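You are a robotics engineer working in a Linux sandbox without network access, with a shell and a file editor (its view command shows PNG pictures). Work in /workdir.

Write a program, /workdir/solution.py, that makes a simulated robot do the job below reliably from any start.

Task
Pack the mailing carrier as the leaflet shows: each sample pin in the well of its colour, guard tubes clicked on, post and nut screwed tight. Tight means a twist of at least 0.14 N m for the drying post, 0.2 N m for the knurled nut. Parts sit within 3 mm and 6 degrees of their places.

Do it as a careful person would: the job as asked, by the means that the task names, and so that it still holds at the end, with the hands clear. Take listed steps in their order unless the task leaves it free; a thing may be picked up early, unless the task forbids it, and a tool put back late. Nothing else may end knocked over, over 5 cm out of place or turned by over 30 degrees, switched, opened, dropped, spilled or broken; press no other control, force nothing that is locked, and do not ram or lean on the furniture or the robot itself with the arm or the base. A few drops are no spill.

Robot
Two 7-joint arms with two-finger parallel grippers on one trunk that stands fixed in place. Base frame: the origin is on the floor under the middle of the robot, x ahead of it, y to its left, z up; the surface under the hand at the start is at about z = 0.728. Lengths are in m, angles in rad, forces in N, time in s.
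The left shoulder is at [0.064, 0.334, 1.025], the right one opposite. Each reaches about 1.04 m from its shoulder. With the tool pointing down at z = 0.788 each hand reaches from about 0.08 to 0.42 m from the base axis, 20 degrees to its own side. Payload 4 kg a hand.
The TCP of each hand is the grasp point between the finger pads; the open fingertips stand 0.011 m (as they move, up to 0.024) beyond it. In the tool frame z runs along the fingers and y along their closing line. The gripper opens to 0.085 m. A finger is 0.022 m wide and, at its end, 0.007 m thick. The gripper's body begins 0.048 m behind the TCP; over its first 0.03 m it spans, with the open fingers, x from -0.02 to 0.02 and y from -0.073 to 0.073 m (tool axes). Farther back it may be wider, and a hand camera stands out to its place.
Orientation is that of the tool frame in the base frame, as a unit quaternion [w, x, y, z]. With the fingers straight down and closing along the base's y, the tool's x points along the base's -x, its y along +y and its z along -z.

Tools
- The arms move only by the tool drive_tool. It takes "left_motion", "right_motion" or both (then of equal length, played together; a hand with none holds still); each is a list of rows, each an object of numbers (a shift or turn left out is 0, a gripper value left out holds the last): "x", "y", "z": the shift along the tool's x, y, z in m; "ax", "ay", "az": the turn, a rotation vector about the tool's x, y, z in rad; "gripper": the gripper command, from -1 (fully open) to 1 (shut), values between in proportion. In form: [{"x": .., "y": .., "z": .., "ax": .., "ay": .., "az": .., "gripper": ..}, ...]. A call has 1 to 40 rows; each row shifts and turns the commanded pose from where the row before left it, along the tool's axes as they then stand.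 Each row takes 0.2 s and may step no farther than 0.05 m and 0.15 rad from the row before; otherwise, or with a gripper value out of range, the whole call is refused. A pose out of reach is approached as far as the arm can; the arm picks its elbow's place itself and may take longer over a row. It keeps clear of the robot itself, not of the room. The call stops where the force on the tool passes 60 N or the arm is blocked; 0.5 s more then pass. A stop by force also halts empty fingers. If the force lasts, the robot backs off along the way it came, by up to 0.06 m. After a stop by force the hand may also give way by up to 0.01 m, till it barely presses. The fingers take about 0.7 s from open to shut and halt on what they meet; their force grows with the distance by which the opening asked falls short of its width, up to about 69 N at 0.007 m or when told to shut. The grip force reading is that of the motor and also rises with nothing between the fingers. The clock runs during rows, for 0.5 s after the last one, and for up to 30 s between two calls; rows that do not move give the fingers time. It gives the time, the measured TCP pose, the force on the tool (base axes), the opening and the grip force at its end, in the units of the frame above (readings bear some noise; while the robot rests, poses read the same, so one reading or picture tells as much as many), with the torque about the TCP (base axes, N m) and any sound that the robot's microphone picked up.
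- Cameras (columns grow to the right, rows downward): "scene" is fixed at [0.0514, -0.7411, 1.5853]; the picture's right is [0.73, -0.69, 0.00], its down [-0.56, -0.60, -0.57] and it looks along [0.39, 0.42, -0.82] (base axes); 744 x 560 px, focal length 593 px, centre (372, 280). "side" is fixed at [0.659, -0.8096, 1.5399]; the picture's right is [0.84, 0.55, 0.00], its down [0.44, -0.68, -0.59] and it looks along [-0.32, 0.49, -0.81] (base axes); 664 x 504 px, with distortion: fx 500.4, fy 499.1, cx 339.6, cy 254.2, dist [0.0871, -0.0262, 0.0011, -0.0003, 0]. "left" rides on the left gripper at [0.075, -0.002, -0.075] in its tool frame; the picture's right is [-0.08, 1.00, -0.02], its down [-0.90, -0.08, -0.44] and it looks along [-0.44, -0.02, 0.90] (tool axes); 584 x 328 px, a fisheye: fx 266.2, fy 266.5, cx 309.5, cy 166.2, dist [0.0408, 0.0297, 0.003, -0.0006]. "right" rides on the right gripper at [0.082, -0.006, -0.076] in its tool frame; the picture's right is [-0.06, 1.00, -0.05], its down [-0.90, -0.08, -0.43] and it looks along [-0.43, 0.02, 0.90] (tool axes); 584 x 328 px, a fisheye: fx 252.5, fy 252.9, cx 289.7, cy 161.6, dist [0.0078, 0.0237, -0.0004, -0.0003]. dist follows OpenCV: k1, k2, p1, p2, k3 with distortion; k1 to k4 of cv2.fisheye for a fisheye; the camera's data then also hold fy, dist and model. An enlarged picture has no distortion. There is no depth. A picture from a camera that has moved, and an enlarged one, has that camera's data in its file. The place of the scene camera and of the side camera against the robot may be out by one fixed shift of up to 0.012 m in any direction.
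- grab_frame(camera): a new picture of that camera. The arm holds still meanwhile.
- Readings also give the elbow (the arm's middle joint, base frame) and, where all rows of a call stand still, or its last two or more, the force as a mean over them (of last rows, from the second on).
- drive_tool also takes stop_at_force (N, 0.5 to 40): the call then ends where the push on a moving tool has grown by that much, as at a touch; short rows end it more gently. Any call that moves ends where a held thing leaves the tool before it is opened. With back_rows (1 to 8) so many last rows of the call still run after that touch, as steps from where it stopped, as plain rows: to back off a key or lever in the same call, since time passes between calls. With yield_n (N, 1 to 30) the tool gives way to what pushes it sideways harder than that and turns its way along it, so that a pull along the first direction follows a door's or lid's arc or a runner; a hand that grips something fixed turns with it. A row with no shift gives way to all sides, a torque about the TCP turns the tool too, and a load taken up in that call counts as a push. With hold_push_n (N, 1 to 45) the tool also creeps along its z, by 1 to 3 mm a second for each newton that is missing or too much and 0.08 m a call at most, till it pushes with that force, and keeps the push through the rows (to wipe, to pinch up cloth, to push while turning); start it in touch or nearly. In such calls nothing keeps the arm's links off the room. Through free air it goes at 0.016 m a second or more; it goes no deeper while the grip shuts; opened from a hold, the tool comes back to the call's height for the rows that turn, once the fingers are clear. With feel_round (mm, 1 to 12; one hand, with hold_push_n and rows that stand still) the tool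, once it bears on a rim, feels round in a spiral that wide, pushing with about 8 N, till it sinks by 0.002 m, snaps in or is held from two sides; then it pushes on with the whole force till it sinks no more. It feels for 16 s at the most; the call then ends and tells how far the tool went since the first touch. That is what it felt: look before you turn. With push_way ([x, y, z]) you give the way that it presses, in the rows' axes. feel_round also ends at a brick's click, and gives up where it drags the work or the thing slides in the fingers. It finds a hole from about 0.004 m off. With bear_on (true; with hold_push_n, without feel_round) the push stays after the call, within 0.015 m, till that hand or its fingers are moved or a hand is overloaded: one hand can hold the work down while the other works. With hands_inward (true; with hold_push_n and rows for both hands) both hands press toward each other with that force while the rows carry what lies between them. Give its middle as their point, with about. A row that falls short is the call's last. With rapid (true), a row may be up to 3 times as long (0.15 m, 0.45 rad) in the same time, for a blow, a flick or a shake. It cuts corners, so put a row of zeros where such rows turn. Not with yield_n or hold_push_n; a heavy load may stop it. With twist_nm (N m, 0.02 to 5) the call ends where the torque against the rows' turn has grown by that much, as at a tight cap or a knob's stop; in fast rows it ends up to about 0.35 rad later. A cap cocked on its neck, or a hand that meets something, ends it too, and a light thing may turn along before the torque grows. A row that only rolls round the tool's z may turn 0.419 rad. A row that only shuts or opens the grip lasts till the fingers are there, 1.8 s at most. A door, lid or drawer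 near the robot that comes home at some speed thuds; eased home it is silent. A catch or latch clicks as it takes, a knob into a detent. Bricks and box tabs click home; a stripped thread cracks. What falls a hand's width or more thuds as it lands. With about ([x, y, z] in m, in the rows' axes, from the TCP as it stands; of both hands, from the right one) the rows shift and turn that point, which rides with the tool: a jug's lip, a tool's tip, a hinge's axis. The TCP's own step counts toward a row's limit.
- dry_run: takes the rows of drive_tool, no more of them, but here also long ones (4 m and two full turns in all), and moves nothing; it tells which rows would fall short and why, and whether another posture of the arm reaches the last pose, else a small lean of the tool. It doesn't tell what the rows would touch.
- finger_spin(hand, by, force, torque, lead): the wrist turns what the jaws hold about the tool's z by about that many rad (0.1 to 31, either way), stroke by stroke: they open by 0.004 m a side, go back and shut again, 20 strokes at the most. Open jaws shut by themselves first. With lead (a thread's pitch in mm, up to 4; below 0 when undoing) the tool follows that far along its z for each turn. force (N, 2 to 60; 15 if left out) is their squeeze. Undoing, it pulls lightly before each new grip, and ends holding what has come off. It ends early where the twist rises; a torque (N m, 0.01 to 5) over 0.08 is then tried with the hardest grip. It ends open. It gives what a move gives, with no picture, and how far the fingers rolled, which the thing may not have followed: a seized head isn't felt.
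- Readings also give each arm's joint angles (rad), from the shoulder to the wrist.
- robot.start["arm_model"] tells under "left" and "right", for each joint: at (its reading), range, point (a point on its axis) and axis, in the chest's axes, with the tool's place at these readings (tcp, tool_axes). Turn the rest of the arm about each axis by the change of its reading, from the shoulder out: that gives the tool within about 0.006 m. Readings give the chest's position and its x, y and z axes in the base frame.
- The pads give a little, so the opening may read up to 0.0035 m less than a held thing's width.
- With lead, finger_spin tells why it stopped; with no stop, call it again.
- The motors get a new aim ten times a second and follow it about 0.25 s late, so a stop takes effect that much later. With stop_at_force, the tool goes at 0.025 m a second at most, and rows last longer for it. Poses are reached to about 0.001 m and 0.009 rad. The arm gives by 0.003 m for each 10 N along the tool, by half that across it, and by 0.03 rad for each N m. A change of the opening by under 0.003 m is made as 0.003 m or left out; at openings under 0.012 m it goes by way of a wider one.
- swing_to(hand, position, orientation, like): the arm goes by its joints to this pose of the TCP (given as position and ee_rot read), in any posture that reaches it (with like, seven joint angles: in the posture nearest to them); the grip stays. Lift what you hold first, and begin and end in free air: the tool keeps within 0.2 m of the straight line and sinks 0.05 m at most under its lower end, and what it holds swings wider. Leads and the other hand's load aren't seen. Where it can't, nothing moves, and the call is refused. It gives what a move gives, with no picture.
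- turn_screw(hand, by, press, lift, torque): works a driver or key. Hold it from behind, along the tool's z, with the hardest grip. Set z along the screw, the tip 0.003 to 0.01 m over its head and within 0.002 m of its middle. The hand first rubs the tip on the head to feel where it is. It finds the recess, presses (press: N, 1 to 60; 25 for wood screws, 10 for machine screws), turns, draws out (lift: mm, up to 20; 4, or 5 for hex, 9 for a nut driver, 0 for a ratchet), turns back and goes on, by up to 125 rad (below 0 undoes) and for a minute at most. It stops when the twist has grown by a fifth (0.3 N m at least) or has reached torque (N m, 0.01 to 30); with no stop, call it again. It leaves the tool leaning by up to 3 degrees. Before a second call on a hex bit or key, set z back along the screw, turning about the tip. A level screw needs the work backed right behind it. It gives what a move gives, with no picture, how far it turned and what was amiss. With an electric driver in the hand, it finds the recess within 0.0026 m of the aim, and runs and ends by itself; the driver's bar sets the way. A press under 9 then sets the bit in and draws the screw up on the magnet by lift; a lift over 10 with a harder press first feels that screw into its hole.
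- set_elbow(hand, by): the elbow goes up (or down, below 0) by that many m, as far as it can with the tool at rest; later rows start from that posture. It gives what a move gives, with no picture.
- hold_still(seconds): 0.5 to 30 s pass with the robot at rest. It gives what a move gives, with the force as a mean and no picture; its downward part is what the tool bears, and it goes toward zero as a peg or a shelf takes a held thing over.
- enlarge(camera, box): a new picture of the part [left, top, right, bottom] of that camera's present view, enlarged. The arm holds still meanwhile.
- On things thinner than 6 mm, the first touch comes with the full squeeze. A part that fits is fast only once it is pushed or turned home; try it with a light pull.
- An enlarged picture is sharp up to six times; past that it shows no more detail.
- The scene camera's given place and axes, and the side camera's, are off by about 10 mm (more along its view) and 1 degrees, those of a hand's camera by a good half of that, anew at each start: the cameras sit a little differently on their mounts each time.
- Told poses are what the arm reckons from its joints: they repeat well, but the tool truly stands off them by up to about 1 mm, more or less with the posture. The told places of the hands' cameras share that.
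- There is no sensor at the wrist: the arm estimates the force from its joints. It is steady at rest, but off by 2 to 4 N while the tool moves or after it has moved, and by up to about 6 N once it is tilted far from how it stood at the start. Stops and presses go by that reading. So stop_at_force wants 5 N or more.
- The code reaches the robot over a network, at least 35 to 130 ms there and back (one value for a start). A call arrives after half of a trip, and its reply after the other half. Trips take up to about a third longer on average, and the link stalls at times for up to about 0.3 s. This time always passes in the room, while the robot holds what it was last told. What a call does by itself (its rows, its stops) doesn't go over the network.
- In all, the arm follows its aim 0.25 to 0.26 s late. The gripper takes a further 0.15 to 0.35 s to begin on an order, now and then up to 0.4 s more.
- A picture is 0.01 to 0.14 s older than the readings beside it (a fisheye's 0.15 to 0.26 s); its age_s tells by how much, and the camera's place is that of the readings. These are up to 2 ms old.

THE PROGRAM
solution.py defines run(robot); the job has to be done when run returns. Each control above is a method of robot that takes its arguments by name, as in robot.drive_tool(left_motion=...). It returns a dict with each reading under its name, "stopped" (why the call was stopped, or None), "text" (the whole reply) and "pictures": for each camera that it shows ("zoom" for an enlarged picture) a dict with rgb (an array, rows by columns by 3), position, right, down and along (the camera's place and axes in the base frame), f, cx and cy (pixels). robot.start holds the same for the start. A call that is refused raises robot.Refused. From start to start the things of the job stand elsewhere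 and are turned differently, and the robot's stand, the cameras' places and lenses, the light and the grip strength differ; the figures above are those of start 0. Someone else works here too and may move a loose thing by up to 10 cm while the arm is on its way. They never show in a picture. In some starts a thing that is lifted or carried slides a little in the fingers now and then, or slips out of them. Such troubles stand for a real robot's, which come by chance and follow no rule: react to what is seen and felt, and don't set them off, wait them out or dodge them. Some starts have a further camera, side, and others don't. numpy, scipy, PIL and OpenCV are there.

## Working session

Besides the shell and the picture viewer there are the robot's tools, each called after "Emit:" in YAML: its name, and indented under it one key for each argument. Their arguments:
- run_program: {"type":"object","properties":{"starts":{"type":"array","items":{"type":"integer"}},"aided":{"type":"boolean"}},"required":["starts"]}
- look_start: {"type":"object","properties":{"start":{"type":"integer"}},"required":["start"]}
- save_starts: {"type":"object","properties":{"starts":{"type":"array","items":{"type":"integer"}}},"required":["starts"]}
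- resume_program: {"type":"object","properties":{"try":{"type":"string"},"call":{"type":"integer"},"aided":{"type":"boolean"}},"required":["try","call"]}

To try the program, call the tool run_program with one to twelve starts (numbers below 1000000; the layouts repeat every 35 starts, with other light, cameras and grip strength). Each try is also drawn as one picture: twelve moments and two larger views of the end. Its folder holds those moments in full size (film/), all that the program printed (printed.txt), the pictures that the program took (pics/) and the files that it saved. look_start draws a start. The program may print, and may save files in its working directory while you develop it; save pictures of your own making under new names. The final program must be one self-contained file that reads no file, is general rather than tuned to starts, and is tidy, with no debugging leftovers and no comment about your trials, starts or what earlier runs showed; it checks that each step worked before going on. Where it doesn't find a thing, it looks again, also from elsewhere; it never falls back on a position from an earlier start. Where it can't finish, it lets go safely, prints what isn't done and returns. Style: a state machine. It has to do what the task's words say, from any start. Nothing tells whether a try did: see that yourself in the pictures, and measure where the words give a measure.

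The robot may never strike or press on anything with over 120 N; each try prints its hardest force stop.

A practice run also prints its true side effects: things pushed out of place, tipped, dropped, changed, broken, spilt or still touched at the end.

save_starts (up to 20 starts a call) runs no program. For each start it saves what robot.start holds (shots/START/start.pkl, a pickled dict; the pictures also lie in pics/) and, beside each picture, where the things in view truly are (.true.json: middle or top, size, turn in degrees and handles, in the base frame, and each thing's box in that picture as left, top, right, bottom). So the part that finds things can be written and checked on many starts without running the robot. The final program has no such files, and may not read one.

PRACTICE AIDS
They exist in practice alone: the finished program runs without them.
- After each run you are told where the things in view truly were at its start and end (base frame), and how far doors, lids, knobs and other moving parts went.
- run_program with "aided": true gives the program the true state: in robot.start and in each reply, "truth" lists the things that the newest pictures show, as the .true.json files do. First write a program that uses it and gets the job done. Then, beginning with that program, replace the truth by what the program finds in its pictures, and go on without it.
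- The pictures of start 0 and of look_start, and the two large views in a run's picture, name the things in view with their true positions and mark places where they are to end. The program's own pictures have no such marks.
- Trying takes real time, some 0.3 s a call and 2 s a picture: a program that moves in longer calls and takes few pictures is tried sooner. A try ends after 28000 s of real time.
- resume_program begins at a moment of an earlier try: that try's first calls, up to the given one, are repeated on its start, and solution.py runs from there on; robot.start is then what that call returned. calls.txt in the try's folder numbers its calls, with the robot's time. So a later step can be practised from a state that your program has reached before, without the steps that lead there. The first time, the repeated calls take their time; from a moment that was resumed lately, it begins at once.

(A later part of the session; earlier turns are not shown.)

```bash
cd /workdir && cat src/60_cell.py src/75_survey.py
```

```text
# ---------------------------------------------------------------------------------------------
# The work cell: what stands where, and how the arms get about in it
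# ---------------------------------------------------------------------------------------------

@dataclass(eq=False)
class Part:
    """A part. well is, for a pin, the number of the well of its colour.

    support tells how well it showed when last looked for; with none, it is merely kept clear of.
    """
    kind: str
    shape: Shape
    pose: Pose
    well: int | None = None
    support: float = 1.0

    @property
    def sort(self):
        return self.kind, self.well

    @property
    def middle(self):
        return self.pose.outward(self.shape.middle)

    @property
    def footing(self):
        return self.shape.footing(self.pose)

    @property
    def skin(self):
        return self.pose.outward(self.shape.skin)

    def hides(self, points, eye):
        return self.shape.hides(self.pose.inward(points), self.pose.inward(eye))

    def envelops(self, points, margin):
        return self.shape.envelops(self.pose.inward(points), margin)

    def overlaps(self, other):
        return any(a.envelops(np.vstack([b.skin, b.middle]), -2 * MM).any() for a, b in ((self, other), (other, self)))

    def bears(self, other):
        """Whether the other part touches this one from above without lying inside it."""
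        core = self.pose.inward(0.8 * other.skin + 0.2 * other.middle)
        return (core[:, 2].min() > 0 and self.shape.contains(core).mean() < 0.2
                and cKDTree(self.skin).query(other.skin)[0].min() < 7 * MM)


class Cell:
    """The robot's two arms and its knowledge of the table."""

    def __init__(self, robot):
        self.arms = [Arm(robot, "right"), Arm(robot, "left")]
        self.table = ROUGH_TABLE_HEIGHT
        self.carrier = None
        self.parts = []
        self.clutter = self.unknown_ground()

    def unknown_ground(self):
        """Stand-in obstacles until the table is mapped: low things anywhere, the leaflet behind."""
        points = np.array([(x, y, self.table + 0.125) for x in np.arange(0.2, 1.2, 0.015)
                           for y in np.arange(-0.7, 0.7, 0.015)])
        if self.carrier is None:
            return points + UP * 0.08
        away = flat(points - self.carrier.pose.p)
        rise = np.clip((length(away) - 0.09) / np.tan(20 * DEG), 0.125, LEAFLET_HEIGHT) - 0.125
        points[:, 2] += rise * (np.abs(azimuth_of(away)) < 95 * DEG)
        return points[length(away) > 0.09]

    def aboard(self, part):
        return near_any(part.middle, [self.carrier.pose.p], self.carrier.shape.radius)

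    def obstacles(self, without=None):
        return np.vstack([self.clutter] + [part.skin for part in (self.carrier, *self.parts)
                                           if part and part is not without])

    def gaps(self, tool, boxes, obstacles):
        """For each box of a hand at that pose, the distance to the obstacles and to the table."""
        upward = tool.R[2]
        lowest = tool.p[2] + np.minimum(boxes[:, 0] * upward, boxes[:, 1] * upward).sum(axis=1)
        points = tool.inward(obstacles[obstacles[:, 2] > lowest.min() - 0.03])
        near = ((points > boxes[:, 0].min(axis=0) - 0.03) & (points < boxes[:, 1].max(axis=0) + 0.03))
        return np.minimum(box_gaps(points[near.all(axis=1)], boxes), 0.03), lowest - self.table

    def route(self, arm, goal, joints, boxes, obstacles):
        """The lowest clear way to goal. A long one follows the joints, so that the wrist never winds up."""
        count = 2 + int(max(np.abs(joints - arm.joints).max() / 0.08, length(goal.p - arm.aim.p) / 0.012))
        shares = np.linspace(0, 1, count)
        if goal.close_to(arm.aim):
            poses = [arm.aim.toward(goal, share) for share in shares]
        else:
            model = list(map(arm.chain.forward, arm.chain.joint_path(arm.joints, joints, count)))
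            first, last = model[0].inverse() @ arm.aim, model[-1].inverse() @ goal
            poses = [pose @ first.toward(last, share) for pose, share in zip(model, shares)]
        ends = arm.aim.p[2], goal.p[2]
        heights = np.full(count, min(ends)) if arm.load else np.linspace(*ends, count)

        def blocked(pose):
            from_end = min(length(flat(pose.p - end.p)) + 0.1 * length(turn_vector(end.R.T @ pose.R))
                           + max(end.p[2] - pose.p[2], 0.0) for end in (arm.aim, goal))
            margin = min(0.02, 0.4 * from_end)
            return margin > 0.5 * MM and np.min(self.gaps(pose, boxes, obstacles)) < margin

        for i, pose in enumerate(poses):
            while blocked(Pose(flat(pose.p) + UP * heights[i], pose.R)):
                heights[i] += 0.01
        heights[[0, -1]] = np.maximum(heights[[0, -1]], ends)
        heights = np.minimum(np.maximum.accumulate(heights), np.maximum.accumulate(heights[::-1])[::-1])
        heights = np.max([heights, np.r_[heights[1:], 0], np.r_[0, heights[:-1]]], axis=0)
        return [Pose(flat(pose.p) + UP * z, pose.R) for pose, z in zip(poses, heights)] + [goal]

    def travel(self, arm, goal, opening=None):
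        """Takes the hand to goal through free air, with the other arm out of the way."""
        for other in self.arms:
            if other is not arm:
                self.park(other)
        self.go(arm, goal, opening)

    def go(self, arm, goal, opening=None):
        joints = arm.chain.posture(goal)
        if joints is None:
            raise Setback("a pose is out of the arm's reach")
        boxes = arm.boxes(max(arm.opening, opening or 0.0))
        if arm.load:
            skin = arm.in_hand.outward(arm.load.shape.skin)
            boxes = np.vstack([boxes, [[skin.min(axis=0), skin.max(axis=0)]]])
        for afresh in (arm.tangled and not goal.close_to(arm.aim), True):
            if afresh:
                self.untangle(arm)
            route = self.route(arm, goal, joints, boxes, self.obstacles(arm.load))
            rows = arm.rows_through(route, 0.03 if arm.load else 0.04)
            if opening is not None:
                rows[0].update(arm.grip_row(opening))
            if arm.drive(rows):
                arm.lift_elbow()
                return
            if arm.reply["stopped"]:
                raise Setback(arm.reply["stopped"])
        arm.chain.failed_postures.append(joints)
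        raise Setback("the arm did not get to its goal")

    def untangle(self, arm):
        """Lifts the hand clear of everything and swings the arm back into a plain posture, if there is a way."""
        arm.rise(max(self.table + LEAFLET_HEIGHT + 0.03 - arm.aim.p[2], 0.0))
        azimuth = np.clip(azimuth_of(arm.tool.p - arm.chain.shoulder), -40 * DEG, 40 * DEG)
        for reach in (0.42, 0.33, 0.5):
            if arm.swing(arm.drawn_back(azimuth, reach)):
                break

    def park(self, arm):
        """Draws an arm back in front of its own shoulder, out of the other's way."""
        rest = arm.drawn_back(np.sign(arm.chain.shoulder[1]) * 25 * DEG, 0.28)
        if length(arm.tool.p - rest.p) > 0.02:
            self.go(arm, rest)

    def viewpoints(self, arm, point, tilts, distances, asides=(0.0,)):
        """Reachable, clear tool poses from which the arm's camera looks at point."""
        obstacles, boxes = self.obstacles(), arm.boxes()
        for view in itertools.product(wrapped(around(12)), np.multiply(tilts, DEG), distances, asides):
            pose = arm.viewpoint(point, *view)
            if arm.chain.strain(pose) < 1.5 and np.min(self.gaps(pose, boxes, obstacles)) > 0.015:
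                yield pose

    def look_down(self, point, distance, favourite=None):
        """Brings whichever camera does it best over point. Returns that arm, or None if none can."""
        def cost(choice):
            arm, pose = choice
            return (4 * angle_between(pose.outward(arm.mount.p) - point, UP) + arm.chain.strain(pose)
                    + 0.1 * np.abs(arm.chain.posture(pose) - arm.joints).max()
                    + 0.6 * length(pose.p - arm.tool.p) - 2 * (arm is favourite))

        choices = [(arm, pose) for arm in self.arms
                   for pose in self.viewpoints(arm, point, (-15, 0, 15, 30, 45), [distance])]
        if not choices:
            return None
        arm, pose = min(choices, key=cost)
        self.travel(arm, pose, WIDE_OPEN)
        return arm


# ---------------------------------------------------------------------------------------------
# Keeping track of the loose parts
# ---------------------------------------------------------------------------------------------

class Survey:
    """Looks for the loose parts and maps the table round them."""

    HEIGHT, PITCH, TILE = 0.43, 0.23, 0.085

    def __init__(self, cell, shapes, hues, steps):
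        self.cell, self.shapes, self.hues, self.steps = cell, shapes, hues, steps
        self.edges, self.eyes = np.empty((2, 0, 3))
        self.sheet, self.along = np.empty((0, 3)), np.array([0.0, 1.0, 0.0])
        self.mapped, self.refuted = [], []
        self.fallen = set()

    def doubts(self, part):
        """How often a close look has shown nothing where that part seems to be."""
        return sum(other.kind == part.kind and other.pose.axis @ part.pose.axis > 0.9
                   and near_any(other.middle, [part.middle], 8 * MM) for other in self.refuted)

    def shortfall(self, sort):
        return (sum(step.sort == sort for step in self.steps)
                - sum(part.sort == sort for part in self.cell.parts if part.support and self.doubts(part) < 2))

    def missing(self):
        return sum(max(self.shortfall(sort), 0) for sort in {step.sort for step in self.steps})

    def astray(self, kind):
        """Whether a part of that kind has been lost, so that it may rest anywhere and in any way."""
        return kind in self.fallen or any(part.kind == kind and not part.support for part in self.cell.parts)

    def identify(self, arm, picture, kind, fit):
        """The part that a fit stands for, or None if its outline, colour or place is not that kind's."""
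        if fit.support < (0.5 if fit.pose.lying else 0.6) or fit.shown < 0.35:
            return None
        shape, carrier = self.shapes[kind], self.cell.carrier
        if kind == "nut" and not fit.pose.lying:
            fit = fit_collar(picture, shape, fit)
        hue, saturation = tint(picture, shape, fit.pose, shape.skin)
        own_hue, palest, deepest = COLOURS[kind]
        if not palest <= saturation <= deepest or (own_hue is not None and hue_gap(hue, own_hue) > 20):
            return None
        if palest and paint_evidence(picture, shape, fit.pose, hue, saturation) < 0.72:
            return None
        well = int(hue_gap(hue, self.hues[arm]).argmin()) if kind == "pin" else None
        part = Part(kind, shape, fit.pose, well, fit.support)
        aboard = self.cell.aboard(part)
        if aboard and not (part.footing[2] < self.highest_rest(kind, well) and carrier.bears(part)):
            return None
        if kind != "tube" or fit.pose.lying:
            return part
        mouth = mouth_evidence(picture, shape, fit.pose) > 0.028
        if fit.pose.upright:
            return None if mouth else part
        # A tube's mouth is a bare ring, so anything else that fits in its place is the likelier.
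        return replace(part, support=0.5 + 0.1 * fit.support) if mouth and not aboard else None

    def highest_rest(self, kind, well=None):
        """The level up to which a part that is still wanted may have come to rest on the carrier."""
        return self.cell.table + max((step.seat[2] + (HANDLING[kind].entry + 5) * MM for step in self.steps
                                      if step.kind == kind and well in (None, step.well)), default=0.0)

    def examine(self, arm, picture, part):
        """A known part as the picture shows it, or None if it is not there."""
        fit = fit_resting(picture, part.shape, part.pose, thorough=True, screens=[self.cell.carrier])
        return self.identify(arm, picture, part.kind, fit)

    def stances(self, kind):
        if not self.astray(kind):
            return [LYING if kind == "tube" else STANDING]
        return [STANDING, LYING, LEANING] + [UPSIDE_DOWN] * (kind == "tube")

    def finds(self, arm, picture, kind, ground, half, likely):
        """The parts of that kind that rest in the square round ground, in places that are likely."""
        shape = self.shapes[kind]
        for turns in self.stances(kind):
            for _, guess in likely_poses(picture, shape, turns, ground, half)[:25]:
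                if likely(Part(kind, shape, guess)):
                    measure = fit_lying_tube if kind == "tube" and guess.lying else fit_resting
                    fit = measure(picture, shape, guess, screens=[self.cell.carrier])
                    if fit and fit.shown > 0.6:
                        yield self.identify(arm, picture, kind, fit)

    def discover(self, arm, picture, kind, centre, half):
        """The parts of that kind in the square round centre: on the table or, if astray, on the carrier."""
        sheet, carrier = cKDTree(self.sheet), self.cell.carrier

        def in_the_open(part):
            sight = np.linspace(part.middle, picture.camera.p, 80)
            return (sheet.query(sight)[0].min() > 8 * MM and not carrier.envelops(sight, 0.0).any()
                    and (self.astray(kind) or not carrier.overlaps(part)))

        ground = flat(centre) + UP * self.cell.table
        yield from self.finds(arm, picture, kind, ground + UP * (0.012 if kind == "post" else 0.004), half, in_the_open)
        if self.astray(kind) and np.abs(ground - carrier.pose.p).max() < half + carrier.shape.radius:
            for level in np.arange(0.02, self.highest_rest(kind) - ground[2], 0.01)[-6:]:
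                yield from self.finds(arm, picture, kind, ground + UP * level, half, carrier.bears)

    def close_finds(self, arm, part):
        """What a close look shows in a part's place: the part itself, whose height is in doubt, or its like."""
        picture = arm.look(part.middle, part.shape.reach + 0.02)
        if picture:
            for rise in sorted(range(-12, 13, 4), key=abs):
                yield self.examine(arm, picture, replace(part, pose=part.pose.shifted(UP * rise * MM)))
            yield from self.discover(arm, picture, part.kind, part.middle, 0.025)

    def confirm(self, arm, part):
        """Measures a part from close by. Returns what stands in its place, or None."""
        finds = []
        for find in filter(None, self.close_finds(arm, part)):
            finds.append(find)
            if find.support > 0.75:
                break
        found, part.support = max(finds, key=lambda find: find.support, default=None), 0.0
        if found:
            self.cell.parts = [other for other in self.cell.parts
                               if other is not part and not found.overlaps(other)] + [found]
            self.refuted = [other for other in self.refuted if not found.overlaps(other)]
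        else:
            self.refuted.append(part)
        return found

    def in_plain_view(self, picture, part):
        points = part.skin[::7]
        shown = picture.shows(points)
        for other in (self.cell.carrier, *self.cell.parts) if shown.any() else ():
            if other is not part and other.support:
                shown &= ~other.hides(points, picture.camera.p)
        return shown.mean() > 0.9

    def scan(self, arm, centre, half):
        """Looks at the square round centre, and brings the list of parts up to date."""
        picture = arm.look(flat(centre) + UP * (self.cell.table + 0.02), 1.25 * half + 0.015)
        if picture is None:
            return
        known = [part for part in self.cell.parts
                 if np.abs(flat(part.middle - centre)).max() < half - 0.01 and self.in_plain_view(picture, part)]
        finds = [self.examine(arm, picture, part) for part in known]
        for kind in {step.kind for step in self.steps}:
            finds += self.discover(arm, picture, kind, centre, half)
        for part in known:
            part.support = 0.0
        for find in sorted(filter(None, finds), key=lambda find: -find.support):
            self.note(find, picture.camera.p)
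        self.cell.parts = [part for part in self.cell.parts if part.support or self.shortfall(part.sort) > 0]
        self.redraw()

    def note(self, find, eye):
        """Enters a find, unless a better one in its place or on its line of sight explains what was seen."""
        sunk = max(self.cell.table - find.footing[2], 0.0)
        find.pose = find.pose.shifted(on_level(eye, find.middle, find.middle[2] + sunk) - find.middle)
        sight = find.middle + unit(eye - find.middle) * np.arange(-0.12, 0.12, 0.003)[:, None]
        parts = self.cell.parts
        twins = [part for part in parts if part.kind == find.kind and length(part.middle - find.middle) < 0.016]
        clashing = [part for part in parts if part.overlaps(find)]
        in_line = [part for part in parts if part.kind != "cover" and part.envelops(sight, -1 * MM).any()]
        if all(rival.support < find.support for rival in twins or clashing + in_line):
            for part in clashing:
                part.support = 0.0
            self.cell.parts = [part for part in parts if part not in twins] + [find]

    def redraw(self):
        """Makes the map of the clutter: all edges that are no part's, and the whole leaflet."""
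        for part in (self.cell.carrier, *self.cell.parts):
            levels = np.linspace(part.skin[:, 2].min(), part.skin[:, 2].max(), 9)[:, None, None]
            sights = on_level(self.eyes, self.edges, levels)
            foreign = ~part.envelops(sights, 5 * MM).any(axis=0)
            self.edges, self.eyes = self.edges[foreign], self.eyes[foreign]
        self.cell.clutter = np.vstack([self.edges[self.edges[:, 2] > self.cell.table + 4 * MM], self.sheet])

    def map_from(self, arm, centre, half):
        """Takes two small steps aside, and adds to the map what the three views show."""
        pictures, home = [arm.look(centre, half)], arm.aim
        for side in (-30 * DEG, 30 * DEG):
            arm.move(home.shifted(0.07 * heading(azimuth_of(arm.chain.shoulder - home.p) + side)))
            pictures.append(arm.look(centre, half))
        if all(pictures):
            points = relief(pictures, centre, half)
            self.edges = np.vstack([self.edges, points])
            self.eyes = np.vstack([self.eyes, np.broadcast_to(pictures[0].camera.p, points.shape)])
            self.redraw()
            self.sheet, self.along = leaflet_sheet(self.edges, self.cell.table) or (self.sheet, self.along)
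            self.redraw()

    def stations(self, centre, shift):
        """Places in front of the leaflet to look down on, nearest to centre first."""
        ahead = np.cross(self.along, UP) * np.sign(self.along[1])
        base = flat(self.cell.carrier.pose.p) + UP * self.cell.table
        places = [base + self.PITCH * ((across + shift) * self.along + (row + shift) * ahead)
                  for across in range(-2, 3) for row in (0, -1, -2)]
        return sorted((place for place in places if place[0] > 0.12),
                      key=lambda place: np.hypot((place - centre) @ self.along, 1.5 * (place - centre) @ ahead))

    def agenda(self):
        """The looks to take for what is missing: where it was last seen, then farther and farther off."""
        carrier = self.cell.carrier.pose.p
        leads = [part.middle for part in self.cell.parts if not part.support]
        centre = leads[0] if leads else carrier - [0.08, 0, 0]
        close = [partial(self.inspect, lead, None) for lead in leads]
        if near_any(carrier, leads, 0.16):
            close += [partial(self.inspect, carrier + aside, None) for aside in 0.04 * heading(around(3))]
        places = (*leads, *self.stations(centre, 0.0), *self.stations(centre, 0.5))
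        return close + [partial(self.visit, place) for place in places]

    def visit(self, place):
        """Looks over the wide ground round place, and maps it if that is not yet done."""
        place = flat(place) + UP * self.cell.table
        arm = self.cell.look_down(place, self.HEIGHT)
        if arm:
            for corner in heading(around(4) + 45 * DEG):
                self.scan(arm, place + corner * self.TILE * np.sqrt(2), self.TILE + 0.01)
            if not near_any(place, self.mapped, 0.17):
                self.map_from(arm, place, 0.24)
                self.mapped.append(place)

    def inspect(self, place, arm):
        """Looks closely at the ground round place, with that arm if it can."""
        if not near_any(place, self.mapped, 0.17):
            self.visit(place)
        arm = self.cell.look_down(flat(place) + UP * self.cell.table, 0.3, arm)
        if arm:
            self.scan(arm, place, 0.09)
```

```bash
cd /workdir && cat src/80_plan.py; cat twist.sh log.py
```

```text
# ---------------------------------------------------------------------------------------------
# The steps of the job, and how to take hold of a part for one
# ---------------------------------------------------------------------------------------------

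@dataclass(frozen=True)
class Handling:
    """How a kind of part is handled. Lengths are in mm, angles in degrees."""
    width: float         # between the jaws
    lowest_pad: float    # how far over its foot the fingertips stay
    pinch_lying: float   # how far from its foot it is taken when it lies
    squeeze: float       # by how much the opening asked falls short of the width
    tilt_cost: float     # how much it matters, for each radian, that the fingers lean
    tilt_at_seat: float  # how far the fingers may lean when it is fitted
    entry: float         # the height over its seat at which it first meets the carrier
    entered: float       # the height over its seat down to which it slides without force


HANDLING = {
    "pin": Handling(22.5, 11.5, 15, 4, 2, 21, 10, 1.5),
    "tube": Handling(22.4, 13, 20, 5, 2, 21, 7, 2.5),
    "post": Handling(24.3, 56, 55, 5, 8, 21, 13, 7),
    "cover": Handling(35.6, 79, 85, 7, 2, 41, 60, 2.5),
    "washer": Handling(26, 1.5, 4, 4, 8, 21, 22, 6),
    "nut": Handling(28, 6, 11, 5, 8, 21, 13.7, 10),
}
UNDER_COVER = ("pin", "tube", "post")
THREAD_PITCH = 1.25 * MM
# The hue of each kind, if it has one, and its least and greatest saturation.
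COLOURS = {"pin": (None, 0.17, 1), "tube": (None, 0, 1), "post": (None, 0, 1), "cover": (None, 0, 1),
           "washer": (10, 0.35, 1), "nut": (45, 0.3, 1)}
LEAST_TWIST = {"post": 0.14, "nut": 0.2}
TWIST_DOUBT = 0.22  # by how many N m a single reading of the twist may be off
STANDING_UP_TILT = 70
DETOUR = 10.0  # the cost of setting a part down on its way
MAKESHIFT = 25.0  # the cost of a shallow or skew grip, for a part that lies hemmed in


@dataclass(eq=False)
class Step:
    """A part of that kind goes onto the carrier, with its foot at seat."""
    kind: str
    seat: np.ndarray
    well: int | None = None

    @property
    def sort(self):
        return self.kind, self.well


def leaflet_steps(scale):
    wells = WELL_CIRCLE * heading(around(6))
    seats = ([("pin", well + UP * WELL_FLOOR, number) for number, well in enumerate(wells)]
             + [("tube", well + UP * 40.7, None) for well in wells]
             + [(kind, UP * height, None) for kind, height in
                (("post", WELL_FLOOR), ("cover", 14.7), ("washer", 107.7), ("nut", 116.35))])
    return [Step(kind, seat * scale * MM, well) for kind, seat, well in seats]


@dataclass
class Grip:
    """A way to take a part: the tool's pose, the part's width, how far the tips reach round it, the opening."""
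    tool: Pose
    width: float
    bite: float
    opening: float = 0.0
    arm: Arm | None = None
    cost: float = 0.0

    @classmethod
    def round(cls, point, R, bite, width, ground=0.0):
        """The grip with the fingertips that far beyond point, or as far as the ground lets them."""
        corner = 11 * MM * abs(R[2, 0]) + (width / 2 + 9 * MM) * abs(R[2, 1])
        bite = min((ground + 1.2 * MM + corner - point[2]) / R[2, 2], bite)
        return cls(Pose(point + R[:, 2] * (bite - fingertip(width)), R), width, bite)

    def resembles(self, other):
        return length(self.tool.p - other.tool.p) < 0.012 and abs(self.tool.R[:, 1] @ other.tool.R[:, 1]) > 0.9

    def tilt_on(self, part):
        """By how many degrees the fingers lean from the part's axis."""
        return angle_between(self.tool.axis, -part.pose.axis) / DEG


@dataclass
class Plan:
    """Take part with grip and bring the tool to goal: at the seat of step or, with none, on the table."""
    part: Part
    grip: Grip
    goal: Pose
    footing: np.ndarray
    step: Step | None = None
    cost: float = 0.0


def cheapest(choices):
    return min((choice for choice in choices if choice and choice.cost < np.inf),
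               key=lambda choice: choice.cost, default=None)


class Planner:
    """Chooses arm, grip and goal. A part may have to be laid more handily, or stood up, on its way."""

    def __init__(self, cell, scale):
        self.cell, self.mm = cell, scale * MM
        self.free_places, self.tried = [], []

    def note_place(self, footing):
        """Where a part stood on the bare table, another can be set down later."""
        if abs(footing[2] - self.cell.table) < 3 * MM and not near_any(footing, self.free_places, 0.02):
            self.free_places.append(footing)

    def standing_grip(self, part, azimuth, tilt):
        """The grip on a part that stands on either end, with the pads as low as they may be."""
        rule, up = HANDLING[part.kind], part.pose.axis * np.sign(part.pose.axis[2])
        lowest = rule.lowest_pad * self.mm - part.shape.height / 2 if part.pose.upright else -7 * MM
        point = part.middle + up * (lowest + MM * (4 * np.cos(tilt) + 11 * abs(np.sin(tilt))))
        return Grip.round(point, turn_onto(UP, up) @ tool_turn(azimuth, tilt), 4 * MM, rule.width * self.mm)

    def standing_grips(self, part):
        """The ways to take a standing part, as lists of those that hold it alike."""
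        for tilt in np.radians([0, 10, -10, 20, -20, 30, 40, 50] if part.pose.upright else [-25, -31, -37]):
            yield [self.standing_grip(part, azimuth, tilt) for azimuth in around(24)]

    def square_grips(self, part):
        """The ways to take a lying part squarely by its sides or, a tube, by its ends."""
        rule, axis, ground = HANDLING[part.kind], part.pose.axis, part.footing[2]
        pinch, width = part.pose.outward(UP * rule.pinch_lying * self.mm), rule.width * self.mm
        ways = [(0, tilt, 0, pinch, width) for tilt in (0, 15, -22, -29, 30, -35, 45, 55)]
        ways += [(0, tilt, roll, pinch, width) for tilt in (0, 20, 32, -30) for roll in (-17, 17, -24, 24)]
        if part.kind == "tube":
            ways += [(90, tilt, 0, part.middle, part.shape.height) for tilt in (0, -15, 15, 30, 45, 55)]
        for (*angles, point, span), half_turn in itertools.product(ways, (0, np.pi)):
            aside, tilt, roll = np.radians(angles)
            R = turn(axis * roll) @ tool_turn(azimuth_of(axis) + aside + half_turn, tilt)
            yield [Grip.round(point, R, 6 * MM, span, ground)]

    def makeshift_grips(self, part):
        """The ways to take a lying part askew or with the very fingertips."""
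        axis, skin, ground = part.pose.axis, part.skin, part.footing[2]
        pinch = part.pose.outward(UP * HANDLING[part.kind].pinch_lying * self.mm)
        ways = [(0, 0, bite, pinch + axis * along * MM) for bite in (4, 0.5, -1.5) for along in (0, -5, 5)]
        ways += [(tilt, 0, 5, part.middle) for tilt in (15, 28, 40, 52)]
        ways += [(0, roll, 5, part.middle) for roll in (-16, 16, -24, 24, -32, 32)]
        for (tilt, roll, bite, point), aside in itertools.product(ways, around(24)):
            R = turn(axis * roll * DEG) @ tool_turn(azimuth_of(axis) + aside, tilt * DEG)
            x, y, _ = Pose(point, R).inward(skin).T
            low, high = np.percentile(y[np.abs(x) < 13 * MM], [0, 100])
            grip = Grip.round(point + R[:, 1] * (low + high) / 2, R, bite * MM, high - low, ground)
            if grip.bite > -1.6 * MM:
                yield [replace(grip, cost=MAKESHIFT + 5 + 3 * abs(np.sin(2 * aside)) - grip.bite / MM)]

    def pose_cost(self, arm, tool, opening, obstacles, lift):
        """How awkward and how tight it is to bring the tool down by lift to that pose."""
        strain = arm.chain.strain(tool, tool.shifted(UP * lift))
        if strain == np.inf:
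            return strain
        boxes = arm.boxes(opening)
        gaps, heights = self.cell.gaps(tool, boxes, obstacles)
        for height in np.arange(0.025, lift + 0.02, 0.03) if gaps.min() > 0 else ():
            gaps = np.minimum(gaps, self.cell.gaps(tool.shifted(UP * height), boxes, obstacles)[0])
        fingers, rest = gaps[:4].min() / MM, min(gaps[4:].min(), heights[4:].min()) / MM
        if fingers < 0.4 or rest < 3:
            return np.inf
        return strain + 3 / fingers + 8 / rest + 0.03 * abs(arm.chain.posture(tool)[6])

    def usable_grips(self, part, arms, most_tilt=180, makeshift=False):
        """The best grip of each arm for each way to hold the part that leans no more from its axis."""
        obstacles = self.cell.obstacles(part)
        ways = (self.makeshift_grips if makeshift else self.square_grips) if part.pose.lying else self.standing_grips
        for grips, arm in itertools.product(ways(part), arms):
            if grips[0].tilt_on(part) < most_tilt:
                effort = (grips[0].cost + HANDLING[part.kind].tilt_cost * angle_between(grips[0].tool.axis, -UP)
                          + 18 * grips[0].tool.R[2, 1] ** 2 + length(arm.tool.p - self.cell.carrier.middle))
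                for slack, extra in ((12 * MM, 0.0), (6 * MM, 1.5)):
                    best = cheapest(replace(grip, arm=arm, opening=grip.width + slack, cost=effort + extra
                                            + 4 * sum(map(grip.resembles, self.tried))
                                            + self.pose_cost(arm, grip.tool, grip.width + slack, obstacles, HOVER))
                                    for grip in grips)
                    if best:
                        yield best
                        break

    def deliver(self, part, grip, targets, step=None):
        """The best plan to bring the part in that grip to one of the targets: (pose, cost) pairs."""
        obstacles, held = self.cell.obstacles(part), part.pose.inverse() @ grip.tool
        lift = self.clear_height(step) if step else HOVER

        def plan_for(pose, cost):
            goal = pose @ held
            if pose.lying:
                lean = np.arctan2(np.cross(UP, goal.axis) @ pose.axis, -goal.axis[2])
                goal = goal.turned(turn(pose.axis * lean), pose.p)
            return Plan(part, grip, goal, part.shape.footing(pose), step,
                        grip.cost + cost + self.pose_cost(grip.arm, goal, grip.opening, obstacles, lift))

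        return cheapest(itertools.starmap(plan_for, targets))

    def transfer(self, part, grips, targets, step=None):
        best = None
        for grip in sorted(grips, key=lambda grip: grip.cost):
            if targets and (best is None or grip.cost + min(cost for _, cost in targets) + 0.6 < best.cost):
                best = cheapest([best, self.deliver(part, grip, targets, step)])
        return best

    def clear_height(self, step):
        """How high over its seat a part is clear of all that is on the carrier."""
        return self.cell.carrier.shape.height - step.seat[2] + 0.012

    def rest_places(self, part):
        """The best few of the places where the part can be set down."""
        if part.kind == "cover":
            return self.wide_places(part)
        others = cKDTree(flat(self.cell.obstacles(part)))
        rooms = [others.query(flat(place))[0] - part.shape.radius for place in self.free_places]
        ranked = sorted(zip(rooms, self.free_places), key=lambda pair: length(
            pair[1] - self.cell.carrier.pose.p + [0.12, 0, 0]) - 4 * min(pair[0], 0.04))
        return [place for room, place in ranked if room > 0.008][:5]

    def wide_places(self, part):
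        """Places for a wide part, the safest first: on the bare table amid the work, or across a mat or rack."""
        cell, radius, rated, places = self.cell, part.shape.radius, [], []
        work = np.array([*self.free_places, *(other.middle for other in (cell.carrier, *cell.parts))])
        low = np.nonzero(cell.clutter[:, 2] < cell.table + 0.025)
        edges, others = cell.clutter[low], cKDTree(flat(np.delete(cell.obstacles(part), low, axis=0)))
        for x, y in itertools.product(*map(np.arange, work.min(axis=0), work.max(axis=0), (0.008, 0.008))):
            spot = np.array([x, y, cell.table])
            room, away = others.query(flat(spot))[0] - radius, length(flat(edges - spot)) - radius
            bearing = edges[np.abs(away) < 4 * MM]
            if (away < 6 * MM).sum() < 5:
                rated.append((min(room, depth_within(work, spot, 0) - 0.025), spot))
            elif len(bearing):
                spot[2] = np.percentile(bearing[:, 2], 70)
                bearing = bearing[np.abs(bearing[:, 2] - spot[2]) < 2.5 * MM]
                rated.append((min(room, depth_within(bearing, spot, 2) - 0.015), spot))
        for margin, spot in sorted(rated, key=lambda pair: -pair[0]):
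            if margin > 8 * MM and not near_any(spot, places, 0.04):
                places.append(spot)
        return places

    @staticmethod
    def upright_at(part, foot, cost):
        upright = turn_onto(part.pose.axis, UP) @ part.pose.R
        return [(Pose(foot, turn(UP * yaw) @ upright), cost) for yaw in around(18)]

    def seat_targets(self, part, step):
        return self.upright_at(part, self.cell.carrier.pose.outward(step.seat), 0.0)

    def standing_targets(self, part):
        """Upright poses on free places from which one arm can take the part straight to the carrier."""
        def serves(arm, *points):
            return arm.chain.strain(*(Pose(p + UP * 0.14, tool_turn(azimuth_of(p - arm.chain.shoulder), 0.0))
                                      for p in points)) < np.inf

        return [target for rank, place in enumerate(self.rest_places(part))
                if any(serves(arm, place, self.cell.carrier.pose.p) for arm in self.cell.arms)
                and not (part.pose.upright and length(place - part.pose.p) < 0.03)
                for target in self.upright_at(part, place, DETOUR + 0.25 * rank)]

    def lying_targets(self, part):
        """Lying poses on free places from which the part can be stood up."""
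        start, standing, targets, known = part.pose, self.standing_targets(part), [], {}

        def stand_up_cost(grip):
            hold = grip.arm, *np.round(part.pose.axis @ grip.tool.R, 2)
            if hold not in known:
                plan = self.deliver(part, grip, standing)
                known[hold] = plan.cost - grip.cost if plan else np.inf
            return grip.cost + known[hold]

        for place, axis in itertools.product(self.rest_places(part), heading(around(10))):
            part.pose = part.shape.resting(turn_onto(UP, axis), place)
            costs = map(stand_up_cost, self.usable_grips(part, self.cell.arms, STANDING_UP_TILT))
            targets.append((part.pose, DETOUR + min(costs, default=np.inf)))
        part.pose = start
        return [target for target in targets if target[1] < np.inf]

    def put_away(self, part, grips, places):
        """How to set the part down the way up that it is, on one of the places; the earlier, the better."""
        return self.transfer(part, grips, [(part.shape.resting(turn(UP * yaw) @ part.pose.R, place), DETOUR + rank)
                                           for rank, place in enumerate(places) for yaw in around(12)])

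    def make_room(self, part):
        """How to move a neighbour out of the way, if the part cannot be taken properly because of it."""
        cell = self.cell

        def effort(other, place):
            start, other.pose = other.pose, other.shape.resting(other.pose.R, place)
            grip, other.pose = cheapest(self.usable_grips(part, cell.arms)), start
            return grip.cost if grip else np.inf

        for other in sorted(cell.parts, key=lambda other: length(other.middle - part.middle))[1:4]:
            least = effort(other, np.zeros(3))
            if other.support and least < effort(other, other.footing) == np.inf:
                places = [place for place in self.rest_places(other) if effort(other, place) < least + 2]
                plan = self.put_away(other, self.usable_grips(other, cell.arms), places)
                if plan:
                    return plan
        return None

    def plan(self, part, step, arms, held=None):
        """How to bring the part nearer to its step's seat, with one of the arms or in the grip held."""
        def grips(most_tilt):
            if held:
                return [held] if held.tilt_on(part) < most_tilt + 4 else []
            return list(self.usable_grips(part, arms, most_tilt))

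        direct = self.transfer(part, grips(HANDLING[part.kind].tilt_at_seat), self.seat_targets(part, step), step)
        upright = direct or self.transfer(part, grips(STANDING_UP_TILT), self.standing_targets(part))
        if upright or (part.pose.upright and not held):
            return upright
        any_grips = grips(180) or list(self.usable_grips(part, arms, makeshift=True))
        return self.transfer(part, any_grips, self.lying_targets(part)) if any_grips else None


#!/bin/bash
for r in "$@"; do echo "== $r"; grep -E "# (twist|idle|fitted (post|nut))" runs/$r/spy.txt | sed -E 's/.*idle.*\] /IDLE /; s/.*fitted (post|nut) \[ *\S+ +\S+ +(\S+) *\].*\] (\S+) .*/\1:\2@\3/; s/.*twist (\S+) dragged (\S+) slid (\S+) push (\S+)/T\1(d\2,p\4)/' | tr '\n' ' ' | sed -E 's/post://g;s/nut:/n/g;s/\(d0\.[0-4][0-9]*,p14\)//g;s/(@-?[0-9]+)\.[0-9]+/\1/g'; echo; done
import sys,re
# log.py run first last [all]
run,a,b=sys.argv[1],int(sys.argv[2]),int(sys.argv[3]); full=len(sys.argv)>4; n=0
for l in open(f'/workdir/runs/{run}/spy.txt'):
    if l[0].isdigit(): n=int(l.split()[0])
    if a<=n<=b:
        if not full and (' enlarge ' in l or ' hold_still ' in l and not l.rstrip().endswith("']")): continue
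        l=re.sub(r"\{'(left|right)_motion': (\d+)",r"{\2",l).replace('drive_tool ','').replace(', ',' ').replace("'",'').replace('np.float64','').replace('np.float32','')
        l=re.sub(r'(\d\.\d{4})\d+',r'\1',l); l=re.sub(r' +',' ',l); l=re.sub(r'(?<=[ \[-])0\.(?=\d)','.',l)
        if not full: l=re.sub(r' q \[[^\]]*\]','',l)
        print(l.rstrip()[:420])
```

```bash
cd /workdir && ./twist.sh 021_start70 021_start71 021_start72 021_start74 021_start75 021_start76 021_start77 021_start79 | cut -c1-1800; diff <(sed -n '/def tighten/,/return self.check$/p' tmp/src_017/90_machine.py) /dev/null | head -40
```

```text
== 021_start70
4.2@47 3.6@47 3.05@47 2.49@47 1.98@47 1.41@47 0.83@47 0.95@47 IDLE -0.02 T0.03 T-0.01 T-0.01 T-0.0 T0.03 T0.1 T0.12 T0.02 T0.06 T0.08 T0.06 T0.1 T-0.05 T0.01 T-0.1 0.18@47 T0.07 T0.09 T0.19 T0.29 T0.35 T0.05 T0.47(d4.73,p14) 0.08@42 n8.81@42 n8.38@42 n7.99@42 n7.51@42 n7.12@42 n6.46@42 n6.08@42 n5.88@42 n5.19@42 n4.81@42 n4.23@42 n3.81@42 n3.3@42 n3.02@42 n2.37@42 n2.@42 n1.3@42 n1.05@42 n0.82@42 n1.03@42 IDLE 0.05 T0.18 T0.24 T0.6 n1.32@41 
== 021_start71
5.2@55 4.53@55 3.95@55 3.21@55 2.61@55 1.99@55 1.43@55 0.91@55 0.69@55 IDLE 0.05 T-0.04 T-0.06 T0.04 T-0.16 T0.08 T0.01 T0.08 T0.08 T-0.1 T-0.15 T-0.13 T-0.14 T0.03 T0.18 T0.01 0.13@55 T-0.01 T-0.1 T0.02 T0.08 T-0.04(d3.06,p14) T-0.0(d1.16,p23) T-0.14(d0.94,p23) T0.04(d1.1,p23) T0.1(d1.16,p23) T0.09(d1.33,p23) T-0.03(d1.31,p23) T-0.07(d0.9,p23) T-0.18(d1.01,p23) T-0.26(d0.88,p23) T-0.05(d0.82,p23) T0.11(d0.89,p23) T-0.11(d0.93,p23) T0.03(d1.48,p23) T0.05(d1.27,p23) T-0.04(d1.6,p23) T-0.07(d0.77,p23) T-0.02(d0.88,p23) T-0.21(d1.36,p23) T-0.03(d0.69,p23) T-0.1(d1.31,p23) T-0.05(d0.97,p23) T-0.16(d2.64,p23) T-0.15(d1.19,p23) T-0.18(d1.42,p23) T-0.02(d0.89,p23) T0.05(d1.02,p23) T-0.07(d0.88,p23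) T-0.1(d1.4,p23) T0.02(d1.49,p23) T-0.17(d2.38,p23) T0.03(d0.98,p23) T-0.01(d0.88,p23) T0.05(d0.95,p23) T-0.06(d1.29,p23) T-0.09(d1.39,p23) T0.02(d1.42,p23) T0.07(d2.54,p23) T-0.06(d2.16,p23) T0.02(d1.06,p23) T-0.03(d1.6,p23) 
== 021_start72
4.76@34 4.25@34 3.7@33 3.05@33 2.41@33 1.76@33 1.16@33 0.66@33 0.76@33 IDLE 0.03 T0.12 T0.05 T-0.03 T-0.14 T-0.02 T-0.03 T-0.04 T-0.12 T0.04 T-0.05 T0.07 T0.11 T0.06 T0.01 0.04@33 T-0.18 T-0.06 T0.14 T0.23(d0.62,p14) T0.35(d6.73,p14) T0.49(d5.83,p23) -0.13@19 n7.37@19 n6.93@19 n6.11@19 n5.7@19 n5.16@19 n4.44@19 n3.75@19 n3.29@19 n2.49@19 n1.86@19 n1.43@19 n0.82@19 n0.95@19 IDLE 0.02 T0.05 T0.06 T0.06 T0.05 T0.02 T0.12 T0.01 T-0.08 T-0.0 T0.14 T0.16 T0.14 T0.16 T0.11(d0.97,p14) n0.23@17 T0.15 T0.16(d2.07,p14) T0.26(d2.59,p14) T0.32(d4.38,p14) T0.52(d1.2,p23) n0.41@7 
== 021_start74
3.41@6 2.83@6 2.24@6 1.5@6 1.24@6 0.51@6 0.48@6 IDLE 0.03 T-0.04 T-0.02 T-0.06 T0.12 T0.02 T0.02 T-0.01 T0.04 T-0.16 T-0.03 T-0.12 T-0.05 T0.08 T0.01 T0.04 -0.09@6 T0.29 T0.6(d0.97,p14) -0.67@5 n7.33@5 n6.78@5 n6.45@5 n5.64@5 n5.25@5 n4.47@5 n4.16@5 n3.32@5 n2.72@5 n1.94@5 n1.46@5 n0.72@5 n0.82@5 IDLE 0.04 T-0.09 T-0.05 T0.09 T-0.03 T0.09 T0.03 T0.02 T0.09 T0.1 T0.1 T0.06 T-0.01 T-0.04 T-0.01 n0.29@5 T0.02 T0.11 T0.22 T0.19 T0.23 T0.37(d0.75,p14) T0.4 T0.25 T0.27 T0.25 T0.44(d1.03,p14) T0.26 T-0.1(d0.84,p14) T0.1(d4.9,p14) T-0.04(d1.21,p23) T-0.0(d3.13,p23) T-0.06(d1.27,p32) T0.18(d3.52,p32) n-0.32@-9 T0.36(d0.06,p41) n-0.1@-10 T0.13(d0.12,p41) T0.07(d0.26,p41) n0.01@-9 T0.31(d0.15,p41) n0.02@-10 T0.22(d1.85,p41) T0.34(d0.13,p41) n0.04@-12 T-0.23(d0.83,p41) T0.34(d1.07,p41) n0.02@-12 T0.27(d1.46,p41) T0.2(d0.1,p41) n0.36@-14 T0.15(d0.17,p41) n-0.16@-14 T-0.08(d0.54,p41) T0.32(d0.33,p41) n-0.1@-14 T-0.11(d0.78,p41) T0.26(d2.15,p41) n-0.07@-15 T0.33(d0.18,p41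) n0.06@-15 T0.38(d0.08,p41) T0.4(d0.2,p41) n0.06@-16 T0.16(d0.06,p41) T-0.16(d1.62,p41) T0.22(d0.24,p41) n0.18@-17 T-0.12(d0.24,p41) T0.1(d0.29,p41) T0.29(d0.84,p41) n-0.11@-18 T0.27(d0.15,p41) n0.23@-18 T0.13(d0.26,p41) T0.45(d0.2,p41) n0.41@-19 T0.28(d0.03,p41) n0.05@-19 IDLE 0.04 T-0.26(d6.25,p14) T-0.0(d0.97,p23) T-0.02(d0.01,p23) T0.04(d0.45,p23) T0.03(d1.2,p23) T-0.01(d0.52,p23) T-0.08(d1.42,p23) T-0.11(d0.75,p23) T0.07(d2.37,p23) T0.04(d2.65,p23) T0.12(d1.87,p23) T-0.07(d0.9,p23) n0.07@-35 T0.12(d0.92,p23) T-0.03(d2.77,p23) T0.06(d1.98,p23) T-0.04(d2.22,p23) T-0.07(d0.03,p23) T-0.12(d2.61,p23) T-0.0(d1.2,p23) T-0.06(d0.68,p23) T-0.04(d0.95,p23) T-0.0(d0.99,p23) T-0.08(d0.97,p23) T0.27(d1.25,p23) T0.34(d0.57,p23) n0.07@-52 T-0.29(d0.07,p23) T0.19(d2.01,p23) T-0.04(d1.66,p23) T0.38(d2.51,p23) T0.32(d0.06,p23) T0
== 021_start75
5.21@32 4.58@32 3.96@31 3.4@31 2.7@31 1.99@31 1.49@31 0.92@31 0.95@31 IDLE 0.01 T0.06 T0.03 T0.02 T-0.05 T-0.11 T0.1 T0.03 T0.03 T0.01 T0.08 T0.05 T-0.12 T0.02 T-0.13 0.22@31 T-0.04 T-0.01 T-0.02 T-0.02 T0.15 T0.25(d5.21,p14) T0.36(d6.16,p23) T0.56(d6.78,p32) -0.12@12 IDLE 0.01 T0.2(d13.52,p14) T0.48(d13.92,p23) -0.04@-15 n6.77@-15 n5.52@-15 n5.16@-15 n4.78@-15 n4.21@-15 n3.63@-15 n2.87@-15 n2.46@-15 n1.76@-15 n0.82@-15 n1.1@-15 IDLE -0.01 T0.06 T0.01 T-0.04 T-0.02 T-0.05 T0.06 T0.06 T0.05 T0.05 T0.07 T0.14 T0.12 T0.12 T0.1 n0.19@-15 T-0.03 T0.03 T0.09 T0.08 T0.23 T0.17 T-0.03(d5.01,p14) T-0.02(d0.67,p23) T0.42(d0.58,p23) T0.23(d0.14,p23) T0.3(d1.59,p23) T0.27(d5.81,p23) T-0.05(d1.62,p32) T0.04(d1.39,p32) 
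== 021_start76
4.96@30 4.34@30 3.77@30 3.09@30 2.53@30 1.83@30 1.27@30 0.68@30 0.69@30 IDLE -0.05 T0.03 T-0.06 T-0.06 T-0.04 T0.02 T0.02 T-0.06 T-0.04 T-0.04 T0.01 T0.05 T0.16 T0.12 T0.14 0.01@30 T0.1 T0.16 T0.39(d1.5,p14) T0.44 0.02@28 n6.81@28 n6.58@28 n5.31@27 n4.79@27 n4.51@27 n3.9@27 n3.5@27 n2.88@27 n2.56@27 n1.94@27 n1.55@27 n0.88@27 n0.83@27 IDLE 0.04 T0.08 T0.03 T-0.07 T-0.19 T0.09 T0.03 T0.0 T0.1 T0.05 T0.23 n0.85@27 T0.16 T0.19 T0.29 T0.28 T0.24 n0.62@27 T0.39 T0.39 T0.29 T0.29 n0.61@26 T0.35 T0.57 n1.6@26 
== 021_start77
4.01@33 3.36@33 2.79@33 2.16@33 1.57@33 0.99@33 1.06@33 IDLE -0.1 T0.0 T0.09 T0.09 T0.11 T0.04 T0.07 T0.04 T0.04 T0.04 T0.03 T0.08 T0.08 T0.14 T0.05 0.34@33 T0.1 T-0.1 T0.06 T-0.05 T0.18 T0.13 T0.4(d4.44,p14) T0.51(d4.64,p23) 0.23@23 n6.7@23 n5.87@23 n5.5@23 n4.83@23 n4.28@23 n3.42@23 n3.01@23 n2.38@23 n1.58@23 n0.99@23 n1.16@23 IDLE 0.04 T-0.07 T0.05 T0.0 T0.02 T0.0 T0.02 T-0.02 T-0.01 T-0.05 T-0.03 T-0.01 T0.04 T0.01 T0.05 n0.68@23 T-0.03 T0.01 T0.14 T0.1 T0.05(d0.98,p14) T0.24(d1.16,p14) T0.13(d0.6,p14) T0.18(d1.32,p14) T0.23(d8.58,p14) T0.39(d0.9,p23) T0.46(d0.01,p23) T0.34(d0.0,p23) T0.38(d0.02,p23) T0.37(d0.04,p23) T0.43(d4.24,p23) n0.08@5 
== 021_start79
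4.91@-1 4.36@-1 3.74@-1 3.16@-1 2.47@-1 1.9@-1 1.27@-1 0.67@-1 0.8@-1 IDLE 0.02 T0.11 T0.16 T0.09 T0.12 T0.06 T0.09 T0.13 T0.01 T0.06 T0.11 T0.03 T0.07 T-0.07 T0.07 T0.16 -0.14@-1 T0.38 T0.27 T0.13 T0.49 -0.42@-2 n7.95@-2 n7.23@-2 n7.19@-2 n6.03@-2 n5.45@-2 n5.32@-2 n4.5@-2 n3.58@-2 n3.43@-2 n2.35@-2 n1.52@-2 n1.61@-2 n0.44@-2 n0.64@-2 IDLE 0.14 T-0.09 T-0.04 T-0.07 T-0.09 T-0.05 T0.03 T0.04 T-0.03 T0.13 T0.21 T0.32 T0.25 T0.35 T0.05 n0.13@-2 T0.24 T0.37 T0.32 n0.16@-2 T0.2 T0.0 T0.15 n0.25@-2 T0.26 T0.18 n-0.04@-2 T0.23 T-0.05 n0.18@-2 T0.2 T-0.02 n0.2@-2 T0.31 T0.09 n0.15@-2 T0.21 T-0.02 n0.34@-2 T0.38 T0.2 n0.01@-2 T0.17 T0.25 n0.06@-2 T0.27 T0.15 n0.06@-3 T0.28 T0.09 n0.05@-3 T0.25 T0.04 n0.@-3 T0.13 T0.15 n0.26@-3 T0.19 T0.17 n-0.12@-3 T0.13 T0.13 n0.12@-3 T0.24 T0.21 n-0.02@-3 T0.17 T0.15 n0.11@-3 T0.05 T0.12 n0.14@-3 T0.21 T0.31 n0.11@-3 T0.25 T0.38 T0.33 n0.18@-3 T0.21 T0.23 T0.13 n-0.@-3 IDLE 0.14 T0.27 T0.0 n0.15@-4 T0.22 T0.35 n-0.02@-4 T0.26 T0.01 T0.21 n0.14@-4 T0.31 T0.1 n0.03@-4 T0.22 T0.21 n0.@-4 T0.26 T0.22 n0.05@-4 T0.19 T0.23 n0.12@-4 T-0.02 T-0.04 n0.17@-4 T0.21 T0.1 n0.03@-4 T0.25 T0.13 n0.22@-4 T0.3 T0.2 T0.14 n0.63@-4 T0.32 T0.32 T0.16 T0.18 n0.38@-4 T0.27 T0.1 n0.04@-5 T0.25 T0.11 n-0.05@-5 T0.18 T0.11 n0.09@-5 T0.24 T0.16 n0.01@-5 T0.14 T0.04 n0.16@-5 T0.09 T0.12 n0.15@-5 T0.1 T0.11 n0.01@-5 T0.18 T0.16 n0.02@-5 T0.14 T0.21 n0.21@-5 T0.17 T0.14 n0.44@-5 T0.13 T0.05 n0.55@-5 T0.11 T0.14 n0.02@-5 T0.06 T0.1 n-0.04@-5 T0.09 T-0.04 n-0.@-5 T0.0 T0.16 n0.08@-5 T-0.06 T0.1 n0.49@-5 IDLE 0.09 T0.18 T0.12 n0.34@-5 T0.11 T0.17 n0.24@-5 T-0.03 T0.23 n0.07@-6 T0.14 T0.27 n0.02@-6 T0.02 T0.14 n0.24@-6 T-0.01 T0.26 n0.12@-6 T0.12 T0.39 n0.62@-6 T0.2 T0.13 T0.12 n0.2@-6 T0.08 T0.33 n0.04@-6 T0.25 T0.03 T0.01 n0.05@-6 T0.15 T0.32 n0.13@-6 T0.14 T-0.1 T0.23 n0.
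1,18d0
<     def tighten(self):
<         """Twists on in small steps, with the carrier pressed to the table so that it does not turn along."""
<         arm, carrier, least = self.arm, self.cell.carrier, LEAST_TWIST[self.plan.part.kind]
<         idle, push, twists = self.idle_twist(), 14, []
<         for _ in range(45):
<             slid = (self.seat(self.plan.step) - (arm.tool @ arm.in_hand).p)[2]
<             if self.free_roll(1) < 0.25 or slid > 3.5 * MM:
<                 self.take_again()
<             if not arm.pressing:
<                 arm.grip(0.0)
<             before = carrier.pose.R[:, 0]
<             arm.press(push, arm.roll_rows(0.25, 0.06))
<             twists.insert(0, arm.moment[2] - idle)
<             self.measure_carrier()
<             DEBUG('twist', twists[0], 'dragged', angle_between(before, carrier.pose.R[:, 0]) / DEG, 'slid', slid / MM, 'push', push)
<             counts = np.arange(len(twists)) + 1
<             if (np.cumsum(twists) / counts - TWIST_DOUBT / np.sqrt(counts)).max() > 1.2 * least:
<                 return self.check
```

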